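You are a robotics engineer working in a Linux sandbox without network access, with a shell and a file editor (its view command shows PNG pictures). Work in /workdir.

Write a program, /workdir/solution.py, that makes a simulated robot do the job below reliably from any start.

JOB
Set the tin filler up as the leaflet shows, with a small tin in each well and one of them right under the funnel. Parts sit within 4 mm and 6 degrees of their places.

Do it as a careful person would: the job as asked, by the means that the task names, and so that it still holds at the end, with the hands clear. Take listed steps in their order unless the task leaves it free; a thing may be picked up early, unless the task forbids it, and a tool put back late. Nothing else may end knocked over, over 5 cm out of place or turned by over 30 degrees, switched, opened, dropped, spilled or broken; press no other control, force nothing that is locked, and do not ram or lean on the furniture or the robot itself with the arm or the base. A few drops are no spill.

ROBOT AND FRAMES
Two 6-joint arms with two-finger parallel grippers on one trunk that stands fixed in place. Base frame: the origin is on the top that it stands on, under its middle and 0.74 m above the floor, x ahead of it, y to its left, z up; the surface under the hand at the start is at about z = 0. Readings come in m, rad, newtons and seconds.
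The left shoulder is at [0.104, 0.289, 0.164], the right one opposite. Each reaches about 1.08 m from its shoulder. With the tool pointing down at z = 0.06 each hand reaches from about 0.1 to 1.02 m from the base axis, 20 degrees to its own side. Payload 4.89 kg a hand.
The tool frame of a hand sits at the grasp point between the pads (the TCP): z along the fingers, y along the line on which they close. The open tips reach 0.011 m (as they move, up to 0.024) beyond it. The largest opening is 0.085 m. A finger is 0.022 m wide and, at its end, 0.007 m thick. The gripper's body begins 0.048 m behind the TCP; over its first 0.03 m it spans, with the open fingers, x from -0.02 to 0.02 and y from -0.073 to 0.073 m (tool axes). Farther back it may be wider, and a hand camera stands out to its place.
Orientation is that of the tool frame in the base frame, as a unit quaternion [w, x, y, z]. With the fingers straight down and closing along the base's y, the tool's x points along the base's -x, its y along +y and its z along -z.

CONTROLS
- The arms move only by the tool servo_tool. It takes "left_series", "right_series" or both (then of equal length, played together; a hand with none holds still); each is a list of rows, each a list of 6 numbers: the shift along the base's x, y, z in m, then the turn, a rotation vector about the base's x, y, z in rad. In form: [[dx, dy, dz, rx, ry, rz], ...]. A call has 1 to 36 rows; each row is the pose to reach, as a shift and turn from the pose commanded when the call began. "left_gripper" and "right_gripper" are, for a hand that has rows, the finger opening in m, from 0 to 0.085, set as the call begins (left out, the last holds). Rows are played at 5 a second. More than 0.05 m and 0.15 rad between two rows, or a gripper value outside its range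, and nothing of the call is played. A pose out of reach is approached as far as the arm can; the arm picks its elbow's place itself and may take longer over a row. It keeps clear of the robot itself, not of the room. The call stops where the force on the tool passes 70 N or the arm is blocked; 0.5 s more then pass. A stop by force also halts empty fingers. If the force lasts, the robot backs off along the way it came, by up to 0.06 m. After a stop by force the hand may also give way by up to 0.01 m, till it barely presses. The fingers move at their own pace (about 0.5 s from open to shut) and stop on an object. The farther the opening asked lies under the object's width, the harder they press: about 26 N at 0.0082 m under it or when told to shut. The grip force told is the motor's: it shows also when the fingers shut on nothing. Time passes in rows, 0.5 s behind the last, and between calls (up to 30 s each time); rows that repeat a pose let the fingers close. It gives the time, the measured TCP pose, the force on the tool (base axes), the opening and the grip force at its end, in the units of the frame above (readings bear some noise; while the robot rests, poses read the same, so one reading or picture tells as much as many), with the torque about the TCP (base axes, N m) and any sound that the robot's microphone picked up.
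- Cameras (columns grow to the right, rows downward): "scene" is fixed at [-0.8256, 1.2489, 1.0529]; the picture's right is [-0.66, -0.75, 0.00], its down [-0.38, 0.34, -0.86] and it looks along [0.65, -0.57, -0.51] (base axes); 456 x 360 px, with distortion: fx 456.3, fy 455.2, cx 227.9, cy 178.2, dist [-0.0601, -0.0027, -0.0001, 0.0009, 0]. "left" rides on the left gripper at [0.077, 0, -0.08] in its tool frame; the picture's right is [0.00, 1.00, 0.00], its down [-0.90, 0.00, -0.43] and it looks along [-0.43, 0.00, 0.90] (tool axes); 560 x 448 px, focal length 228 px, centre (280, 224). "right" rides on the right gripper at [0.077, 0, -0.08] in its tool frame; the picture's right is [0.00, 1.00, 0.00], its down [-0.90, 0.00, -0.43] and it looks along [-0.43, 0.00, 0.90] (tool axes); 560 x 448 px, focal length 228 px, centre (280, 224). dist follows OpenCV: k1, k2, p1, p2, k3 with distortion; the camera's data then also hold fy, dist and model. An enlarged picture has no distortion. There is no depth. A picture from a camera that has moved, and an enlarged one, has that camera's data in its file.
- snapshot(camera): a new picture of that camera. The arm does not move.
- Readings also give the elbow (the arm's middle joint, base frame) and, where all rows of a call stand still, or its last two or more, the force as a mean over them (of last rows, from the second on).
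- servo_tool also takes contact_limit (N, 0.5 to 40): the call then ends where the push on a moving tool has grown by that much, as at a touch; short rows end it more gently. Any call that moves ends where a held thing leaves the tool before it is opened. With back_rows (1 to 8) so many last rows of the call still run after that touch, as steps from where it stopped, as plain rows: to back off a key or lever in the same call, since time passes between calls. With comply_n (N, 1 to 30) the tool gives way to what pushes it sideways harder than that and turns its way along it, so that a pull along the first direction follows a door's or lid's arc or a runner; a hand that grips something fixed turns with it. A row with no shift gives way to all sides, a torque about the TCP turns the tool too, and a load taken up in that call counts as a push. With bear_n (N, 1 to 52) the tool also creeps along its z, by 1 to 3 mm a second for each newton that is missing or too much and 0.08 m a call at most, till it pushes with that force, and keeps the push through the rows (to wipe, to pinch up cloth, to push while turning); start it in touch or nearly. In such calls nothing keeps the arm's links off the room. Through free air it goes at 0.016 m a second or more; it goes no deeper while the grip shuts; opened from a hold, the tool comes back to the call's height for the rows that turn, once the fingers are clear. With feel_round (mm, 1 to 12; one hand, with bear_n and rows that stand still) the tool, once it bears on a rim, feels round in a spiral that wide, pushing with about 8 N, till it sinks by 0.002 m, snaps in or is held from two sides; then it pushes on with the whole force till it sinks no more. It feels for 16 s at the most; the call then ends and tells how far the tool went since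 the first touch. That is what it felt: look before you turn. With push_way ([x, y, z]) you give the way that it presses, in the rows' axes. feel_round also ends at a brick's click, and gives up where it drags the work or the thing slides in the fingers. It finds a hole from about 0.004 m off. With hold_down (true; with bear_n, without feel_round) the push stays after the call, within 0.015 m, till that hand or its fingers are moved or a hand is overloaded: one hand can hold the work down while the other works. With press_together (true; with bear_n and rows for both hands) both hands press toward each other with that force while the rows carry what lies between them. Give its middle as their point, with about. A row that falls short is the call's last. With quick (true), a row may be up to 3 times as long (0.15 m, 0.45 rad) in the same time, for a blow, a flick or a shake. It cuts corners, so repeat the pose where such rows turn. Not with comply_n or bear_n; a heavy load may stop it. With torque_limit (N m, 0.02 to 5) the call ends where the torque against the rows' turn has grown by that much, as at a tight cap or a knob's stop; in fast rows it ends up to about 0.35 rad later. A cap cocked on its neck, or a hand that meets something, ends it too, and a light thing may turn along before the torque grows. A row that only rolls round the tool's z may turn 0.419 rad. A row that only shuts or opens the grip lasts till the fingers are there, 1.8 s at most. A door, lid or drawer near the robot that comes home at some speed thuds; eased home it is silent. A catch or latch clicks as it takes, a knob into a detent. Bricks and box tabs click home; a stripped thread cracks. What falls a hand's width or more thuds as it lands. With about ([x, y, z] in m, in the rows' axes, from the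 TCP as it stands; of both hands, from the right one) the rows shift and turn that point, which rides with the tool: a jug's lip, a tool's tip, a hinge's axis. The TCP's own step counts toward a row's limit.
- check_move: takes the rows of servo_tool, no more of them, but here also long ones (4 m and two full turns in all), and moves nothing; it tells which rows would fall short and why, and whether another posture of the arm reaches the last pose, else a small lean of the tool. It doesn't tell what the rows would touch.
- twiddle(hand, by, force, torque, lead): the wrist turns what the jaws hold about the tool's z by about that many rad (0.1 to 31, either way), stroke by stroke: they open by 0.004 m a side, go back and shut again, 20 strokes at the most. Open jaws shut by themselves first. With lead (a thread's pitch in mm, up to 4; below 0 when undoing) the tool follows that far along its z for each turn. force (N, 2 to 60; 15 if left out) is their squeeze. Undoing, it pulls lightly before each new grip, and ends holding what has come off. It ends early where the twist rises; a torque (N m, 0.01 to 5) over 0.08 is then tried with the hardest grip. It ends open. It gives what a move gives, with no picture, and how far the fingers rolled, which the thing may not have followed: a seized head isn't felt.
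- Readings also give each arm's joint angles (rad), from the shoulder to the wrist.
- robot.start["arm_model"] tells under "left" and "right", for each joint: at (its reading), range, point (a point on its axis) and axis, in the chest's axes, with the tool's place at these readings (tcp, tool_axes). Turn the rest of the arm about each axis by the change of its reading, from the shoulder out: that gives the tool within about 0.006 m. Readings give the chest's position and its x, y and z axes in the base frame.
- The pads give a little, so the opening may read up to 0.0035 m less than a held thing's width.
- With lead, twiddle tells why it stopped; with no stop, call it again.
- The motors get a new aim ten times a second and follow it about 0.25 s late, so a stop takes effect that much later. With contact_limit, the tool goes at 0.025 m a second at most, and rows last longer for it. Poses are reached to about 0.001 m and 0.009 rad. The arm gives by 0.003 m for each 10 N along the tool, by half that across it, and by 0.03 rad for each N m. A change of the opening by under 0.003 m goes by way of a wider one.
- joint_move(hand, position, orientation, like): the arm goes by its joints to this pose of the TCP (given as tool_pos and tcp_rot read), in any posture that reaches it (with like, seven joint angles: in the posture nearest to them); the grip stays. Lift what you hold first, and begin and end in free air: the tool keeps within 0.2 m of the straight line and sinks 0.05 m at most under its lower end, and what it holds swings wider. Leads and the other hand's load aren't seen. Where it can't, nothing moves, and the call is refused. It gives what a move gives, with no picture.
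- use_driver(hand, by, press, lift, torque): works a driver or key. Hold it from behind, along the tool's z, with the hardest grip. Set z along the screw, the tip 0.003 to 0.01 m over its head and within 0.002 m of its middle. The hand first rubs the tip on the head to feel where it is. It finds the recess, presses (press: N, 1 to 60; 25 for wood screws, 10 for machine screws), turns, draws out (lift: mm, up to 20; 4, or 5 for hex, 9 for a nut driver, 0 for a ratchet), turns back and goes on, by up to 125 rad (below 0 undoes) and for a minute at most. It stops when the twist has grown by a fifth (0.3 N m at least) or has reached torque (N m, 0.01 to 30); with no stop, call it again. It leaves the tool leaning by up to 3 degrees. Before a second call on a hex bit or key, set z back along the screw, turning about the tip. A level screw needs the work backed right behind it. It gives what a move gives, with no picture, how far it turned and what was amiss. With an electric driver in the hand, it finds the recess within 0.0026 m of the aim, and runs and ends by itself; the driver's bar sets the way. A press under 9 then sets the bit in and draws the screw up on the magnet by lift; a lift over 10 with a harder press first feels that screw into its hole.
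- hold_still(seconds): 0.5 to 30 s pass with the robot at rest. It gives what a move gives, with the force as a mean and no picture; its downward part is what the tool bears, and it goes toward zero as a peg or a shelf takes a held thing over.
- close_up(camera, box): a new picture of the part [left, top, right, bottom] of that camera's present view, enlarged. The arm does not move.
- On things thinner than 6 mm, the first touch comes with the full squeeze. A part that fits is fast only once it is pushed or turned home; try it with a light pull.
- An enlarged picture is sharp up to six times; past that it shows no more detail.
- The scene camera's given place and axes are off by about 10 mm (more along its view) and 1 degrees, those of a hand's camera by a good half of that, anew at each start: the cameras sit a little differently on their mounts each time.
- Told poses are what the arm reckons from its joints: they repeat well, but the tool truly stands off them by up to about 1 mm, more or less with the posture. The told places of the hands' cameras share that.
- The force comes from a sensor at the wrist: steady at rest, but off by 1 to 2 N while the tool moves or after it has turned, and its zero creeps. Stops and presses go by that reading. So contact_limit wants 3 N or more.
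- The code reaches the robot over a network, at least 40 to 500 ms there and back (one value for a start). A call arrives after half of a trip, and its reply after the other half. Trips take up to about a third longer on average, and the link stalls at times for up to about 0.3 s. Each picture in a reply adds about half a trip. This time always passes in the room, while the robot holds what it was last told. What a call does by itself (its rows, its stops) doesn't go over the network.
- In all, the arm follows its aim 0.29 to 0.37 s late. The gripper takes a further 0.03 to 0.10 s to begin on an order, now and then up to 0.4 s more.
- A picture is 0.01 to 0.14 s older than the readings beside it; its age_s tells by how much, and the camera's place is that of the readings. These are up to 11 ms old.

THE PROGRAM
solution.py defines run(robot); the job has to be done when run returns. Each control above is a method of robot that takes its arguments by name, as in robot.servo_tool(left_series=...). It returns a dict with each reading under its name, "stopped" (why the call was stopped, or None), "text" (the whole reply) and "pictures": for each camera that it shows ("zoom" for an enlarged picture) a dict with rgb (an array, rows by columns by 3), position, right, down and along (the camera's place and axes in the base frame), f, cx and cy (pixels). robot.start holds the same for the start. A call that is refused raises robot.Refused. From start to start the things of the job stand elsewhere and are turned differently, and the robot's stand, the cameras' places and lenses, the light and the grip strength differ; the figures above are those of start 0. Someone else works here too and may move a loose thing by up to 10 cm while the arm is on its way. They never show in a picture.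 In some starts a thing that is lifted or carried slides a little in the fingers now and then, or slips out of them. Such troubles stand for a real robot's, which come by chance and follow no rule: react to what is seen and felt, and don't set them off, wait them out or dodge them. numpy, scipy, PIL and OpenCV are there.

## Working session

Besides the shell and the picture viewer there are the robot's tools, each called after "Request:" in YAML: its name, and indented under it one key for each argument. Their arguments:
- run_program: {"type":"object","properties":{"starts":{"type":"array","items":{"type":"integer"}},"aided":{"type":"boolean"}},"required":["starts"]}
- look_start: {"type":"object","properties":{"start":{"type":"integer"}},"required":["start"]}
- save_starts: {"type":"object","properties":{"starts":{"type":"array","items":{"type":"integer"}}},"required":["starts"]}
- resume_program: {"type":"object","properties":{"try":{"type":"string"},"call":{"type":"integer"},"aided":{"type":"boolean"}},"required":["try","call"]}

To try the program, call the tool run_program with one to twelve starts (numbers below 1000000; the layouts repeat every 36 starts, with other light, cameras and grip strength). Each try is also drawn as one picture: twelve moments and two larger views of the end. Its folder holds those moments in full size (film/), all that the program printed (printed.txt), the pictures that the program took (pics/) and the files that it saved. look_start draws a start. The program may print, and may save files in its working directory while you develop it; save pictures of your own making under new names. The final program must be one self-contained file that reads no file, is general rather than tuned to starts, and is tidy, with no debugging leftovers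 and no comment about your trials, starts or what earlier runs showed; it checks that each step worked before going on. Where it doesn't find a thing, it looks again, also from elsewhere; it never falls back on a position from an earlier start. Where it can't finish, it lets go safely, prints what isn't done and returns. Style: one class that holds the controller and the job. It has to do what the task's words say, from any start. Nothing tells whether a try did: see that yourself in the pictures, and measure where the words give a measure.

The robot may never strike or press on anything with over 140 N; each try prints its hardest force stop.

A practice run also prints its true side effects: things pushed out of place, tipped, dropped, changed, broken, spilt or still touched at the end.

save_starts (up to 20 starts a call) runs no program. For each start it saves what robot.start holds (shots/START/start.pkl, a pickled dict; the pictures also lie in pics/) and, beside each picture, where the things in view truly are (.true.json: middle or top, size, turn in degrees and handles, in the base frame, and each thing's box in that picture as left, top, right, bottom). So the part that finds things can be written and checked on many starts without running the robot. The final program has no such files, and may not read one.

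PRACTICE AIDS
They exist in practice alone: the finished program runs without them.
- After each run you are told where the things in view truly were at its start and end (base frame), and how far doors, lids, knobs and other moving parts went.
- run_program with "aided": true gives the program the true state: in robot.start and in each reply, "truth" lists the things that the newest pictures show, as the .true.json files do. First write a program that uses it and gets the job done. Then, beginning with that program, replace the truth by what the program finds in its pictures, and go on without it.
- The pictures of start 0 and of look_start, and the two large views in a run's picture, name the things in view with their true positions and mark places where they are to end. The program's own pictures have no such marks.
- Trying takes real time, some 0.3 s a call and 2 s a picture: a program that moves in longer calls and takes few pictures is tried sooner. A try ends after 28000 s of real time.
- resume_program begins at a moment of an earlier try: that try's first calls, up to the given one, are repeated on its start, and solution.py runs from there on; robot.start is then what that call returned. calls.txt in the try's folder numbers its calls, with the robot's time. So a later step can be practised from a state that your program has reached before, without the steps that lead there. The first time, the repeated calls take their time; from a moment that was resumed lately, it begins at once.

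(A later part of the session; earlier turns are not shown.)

View /workdir/runs/036_start329/film.png

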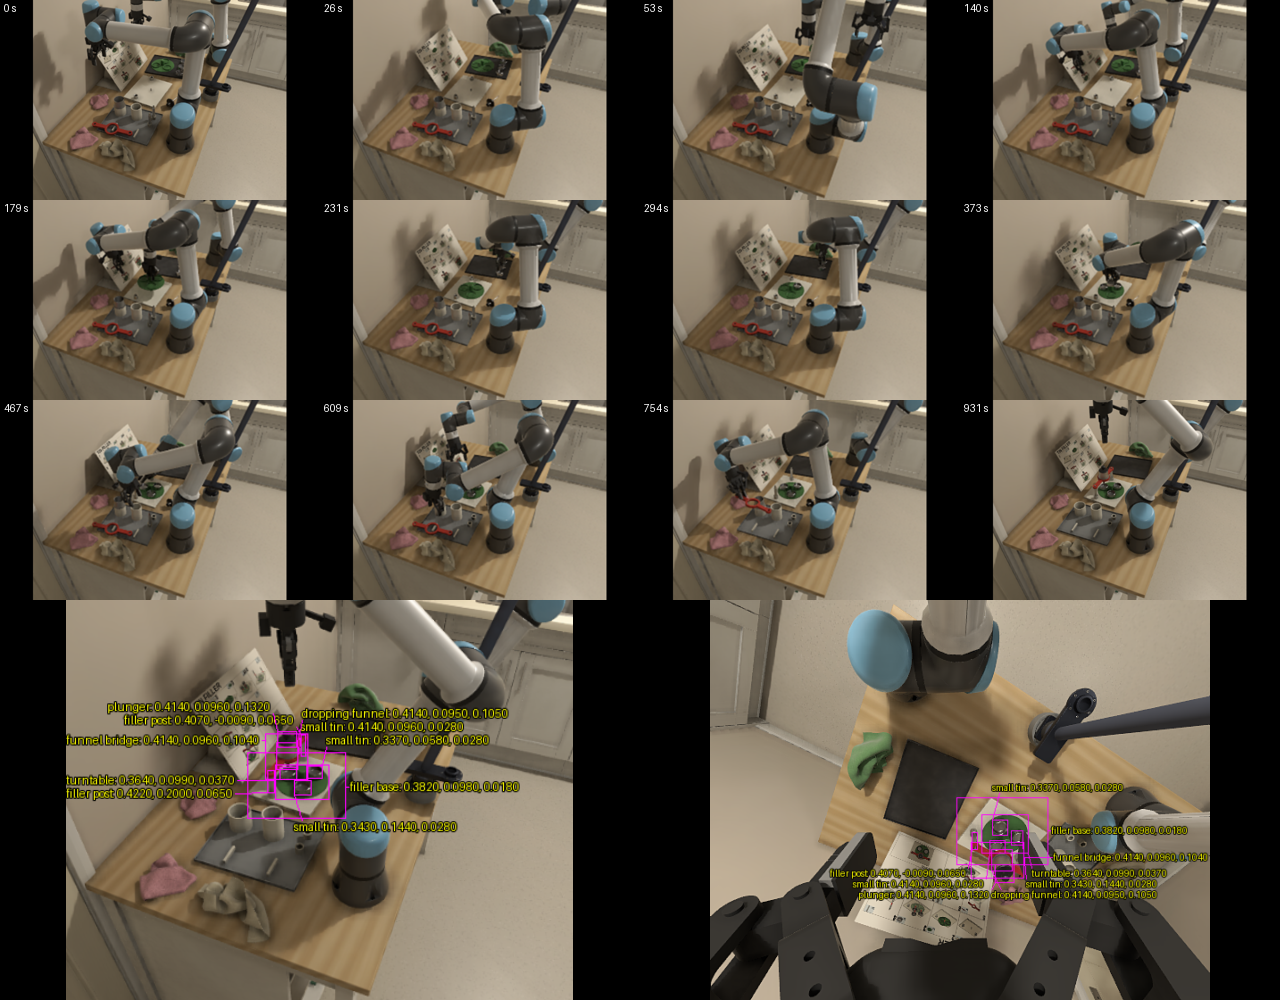

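View /workdir/v/a.png

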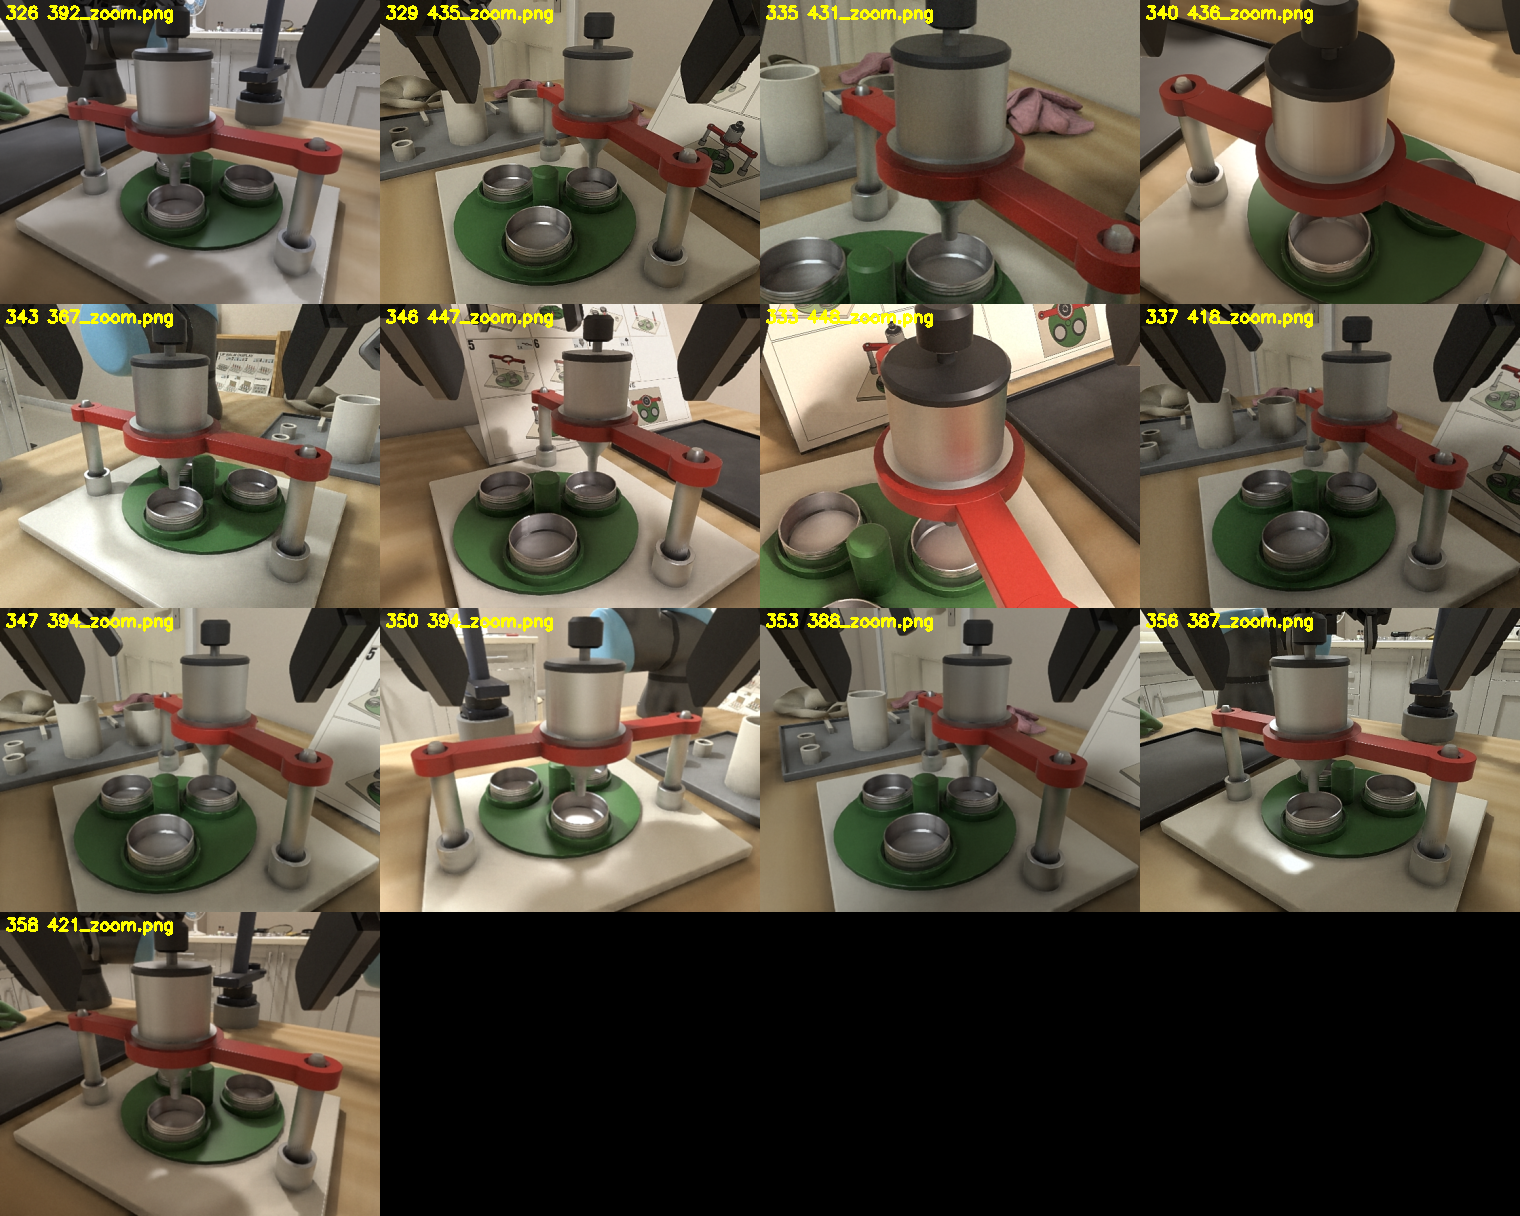

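Request:
run_program:
  starts: [310]
  aided: true

```text
start 310: the program ran to its end; ended at 975 s after 431 calls; force stops 0; side effects: none; picture: runs/038_start310/film.png
truly, at the start (base frame, m): filler base middle [0.391, -0.03, 0.018], turned -179.0 degrees; turntable middle [0.429, -0.336, 0.028], turned 86.0 degrees; small tin middle [0.146, -0.202, 0.01], turned -65.0 degrees; small tin middle [0.171, -0.3, 0.01], turned -158.0 degrees; filler post middle [0.277, 0.284, 0.056], turned -92.0 degrees; filler post middle [0.275, 0.224, 0.056], turned -92.0 degrees; funnel bridge middle [0.39, 0.365, 0.023], turned -2.0 degrees; dropping funnel middle [0.484, 0.153, 0.053], turned -58.0 degrees; plunger middle [0.371, 0.246, 0.065], turned -92.0 degrees; filler leaflet middle [0.64, -0.205, 0.133], turned -90.0 degrees; pink sock middle [0.615, 0.209, 0.016], its own corners (two of the hem, then the upper outer ends) [[0.684, 0.198, 0.01], [0.577, 0.189, 0.049], [0.658, 0.207, 0.002], [0.659, 0.152, 0.009]], the middle of its top edge [0.611, 0.253, 0.001], 40% lying open; grey parts tray middle [0.387, 0.295, 0.045], turned -92.0 degrees; black parts tray middle [0.374, -0.311, 0.006], turned -88.0 degrees; green face cloth middle [0.33, -0.525, 0.031], its own corners [[0.356, -0.48, 0.003], [0.256, -0.492, 0.003], [0.268, -0.575, 0.003], [0.434, -0.518, 0.005]], 18% lying open
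truly, at the end (base frame, m): filler base middle [0.391, -0.03, 0.018], turned -179.0 degrees; turntable middle [0.391, -0.012, 0.037], turned -179.0 degrees; small tin middle [0.348, 0.012, 0.028], turned -45.0 degrees; small tin middle [0.433, 0.014, 0.028], turned -127.0 degrees; small tin middle [0.391, -0.063, 0.028], turned -16.0 degrees; filler post middle [0.497, -0.06, 0.065], turned -137.0 degrees; filler post middle [0.287, -0.064, 0.065], turned -119.0 degrees; funnel bridge middle [0.392, -0.061, 0.104], turned 1.0 degrees; dropping funnel middle [0.392, -0.062, 0.105], turned -79.0 degrees; plunger middle [0.392, -0.062, 0.132], turned -121.0 degrees
Setback: a tin slipped out of the fingers
Setback: a tin has been moved
The tin filler is set up.
```

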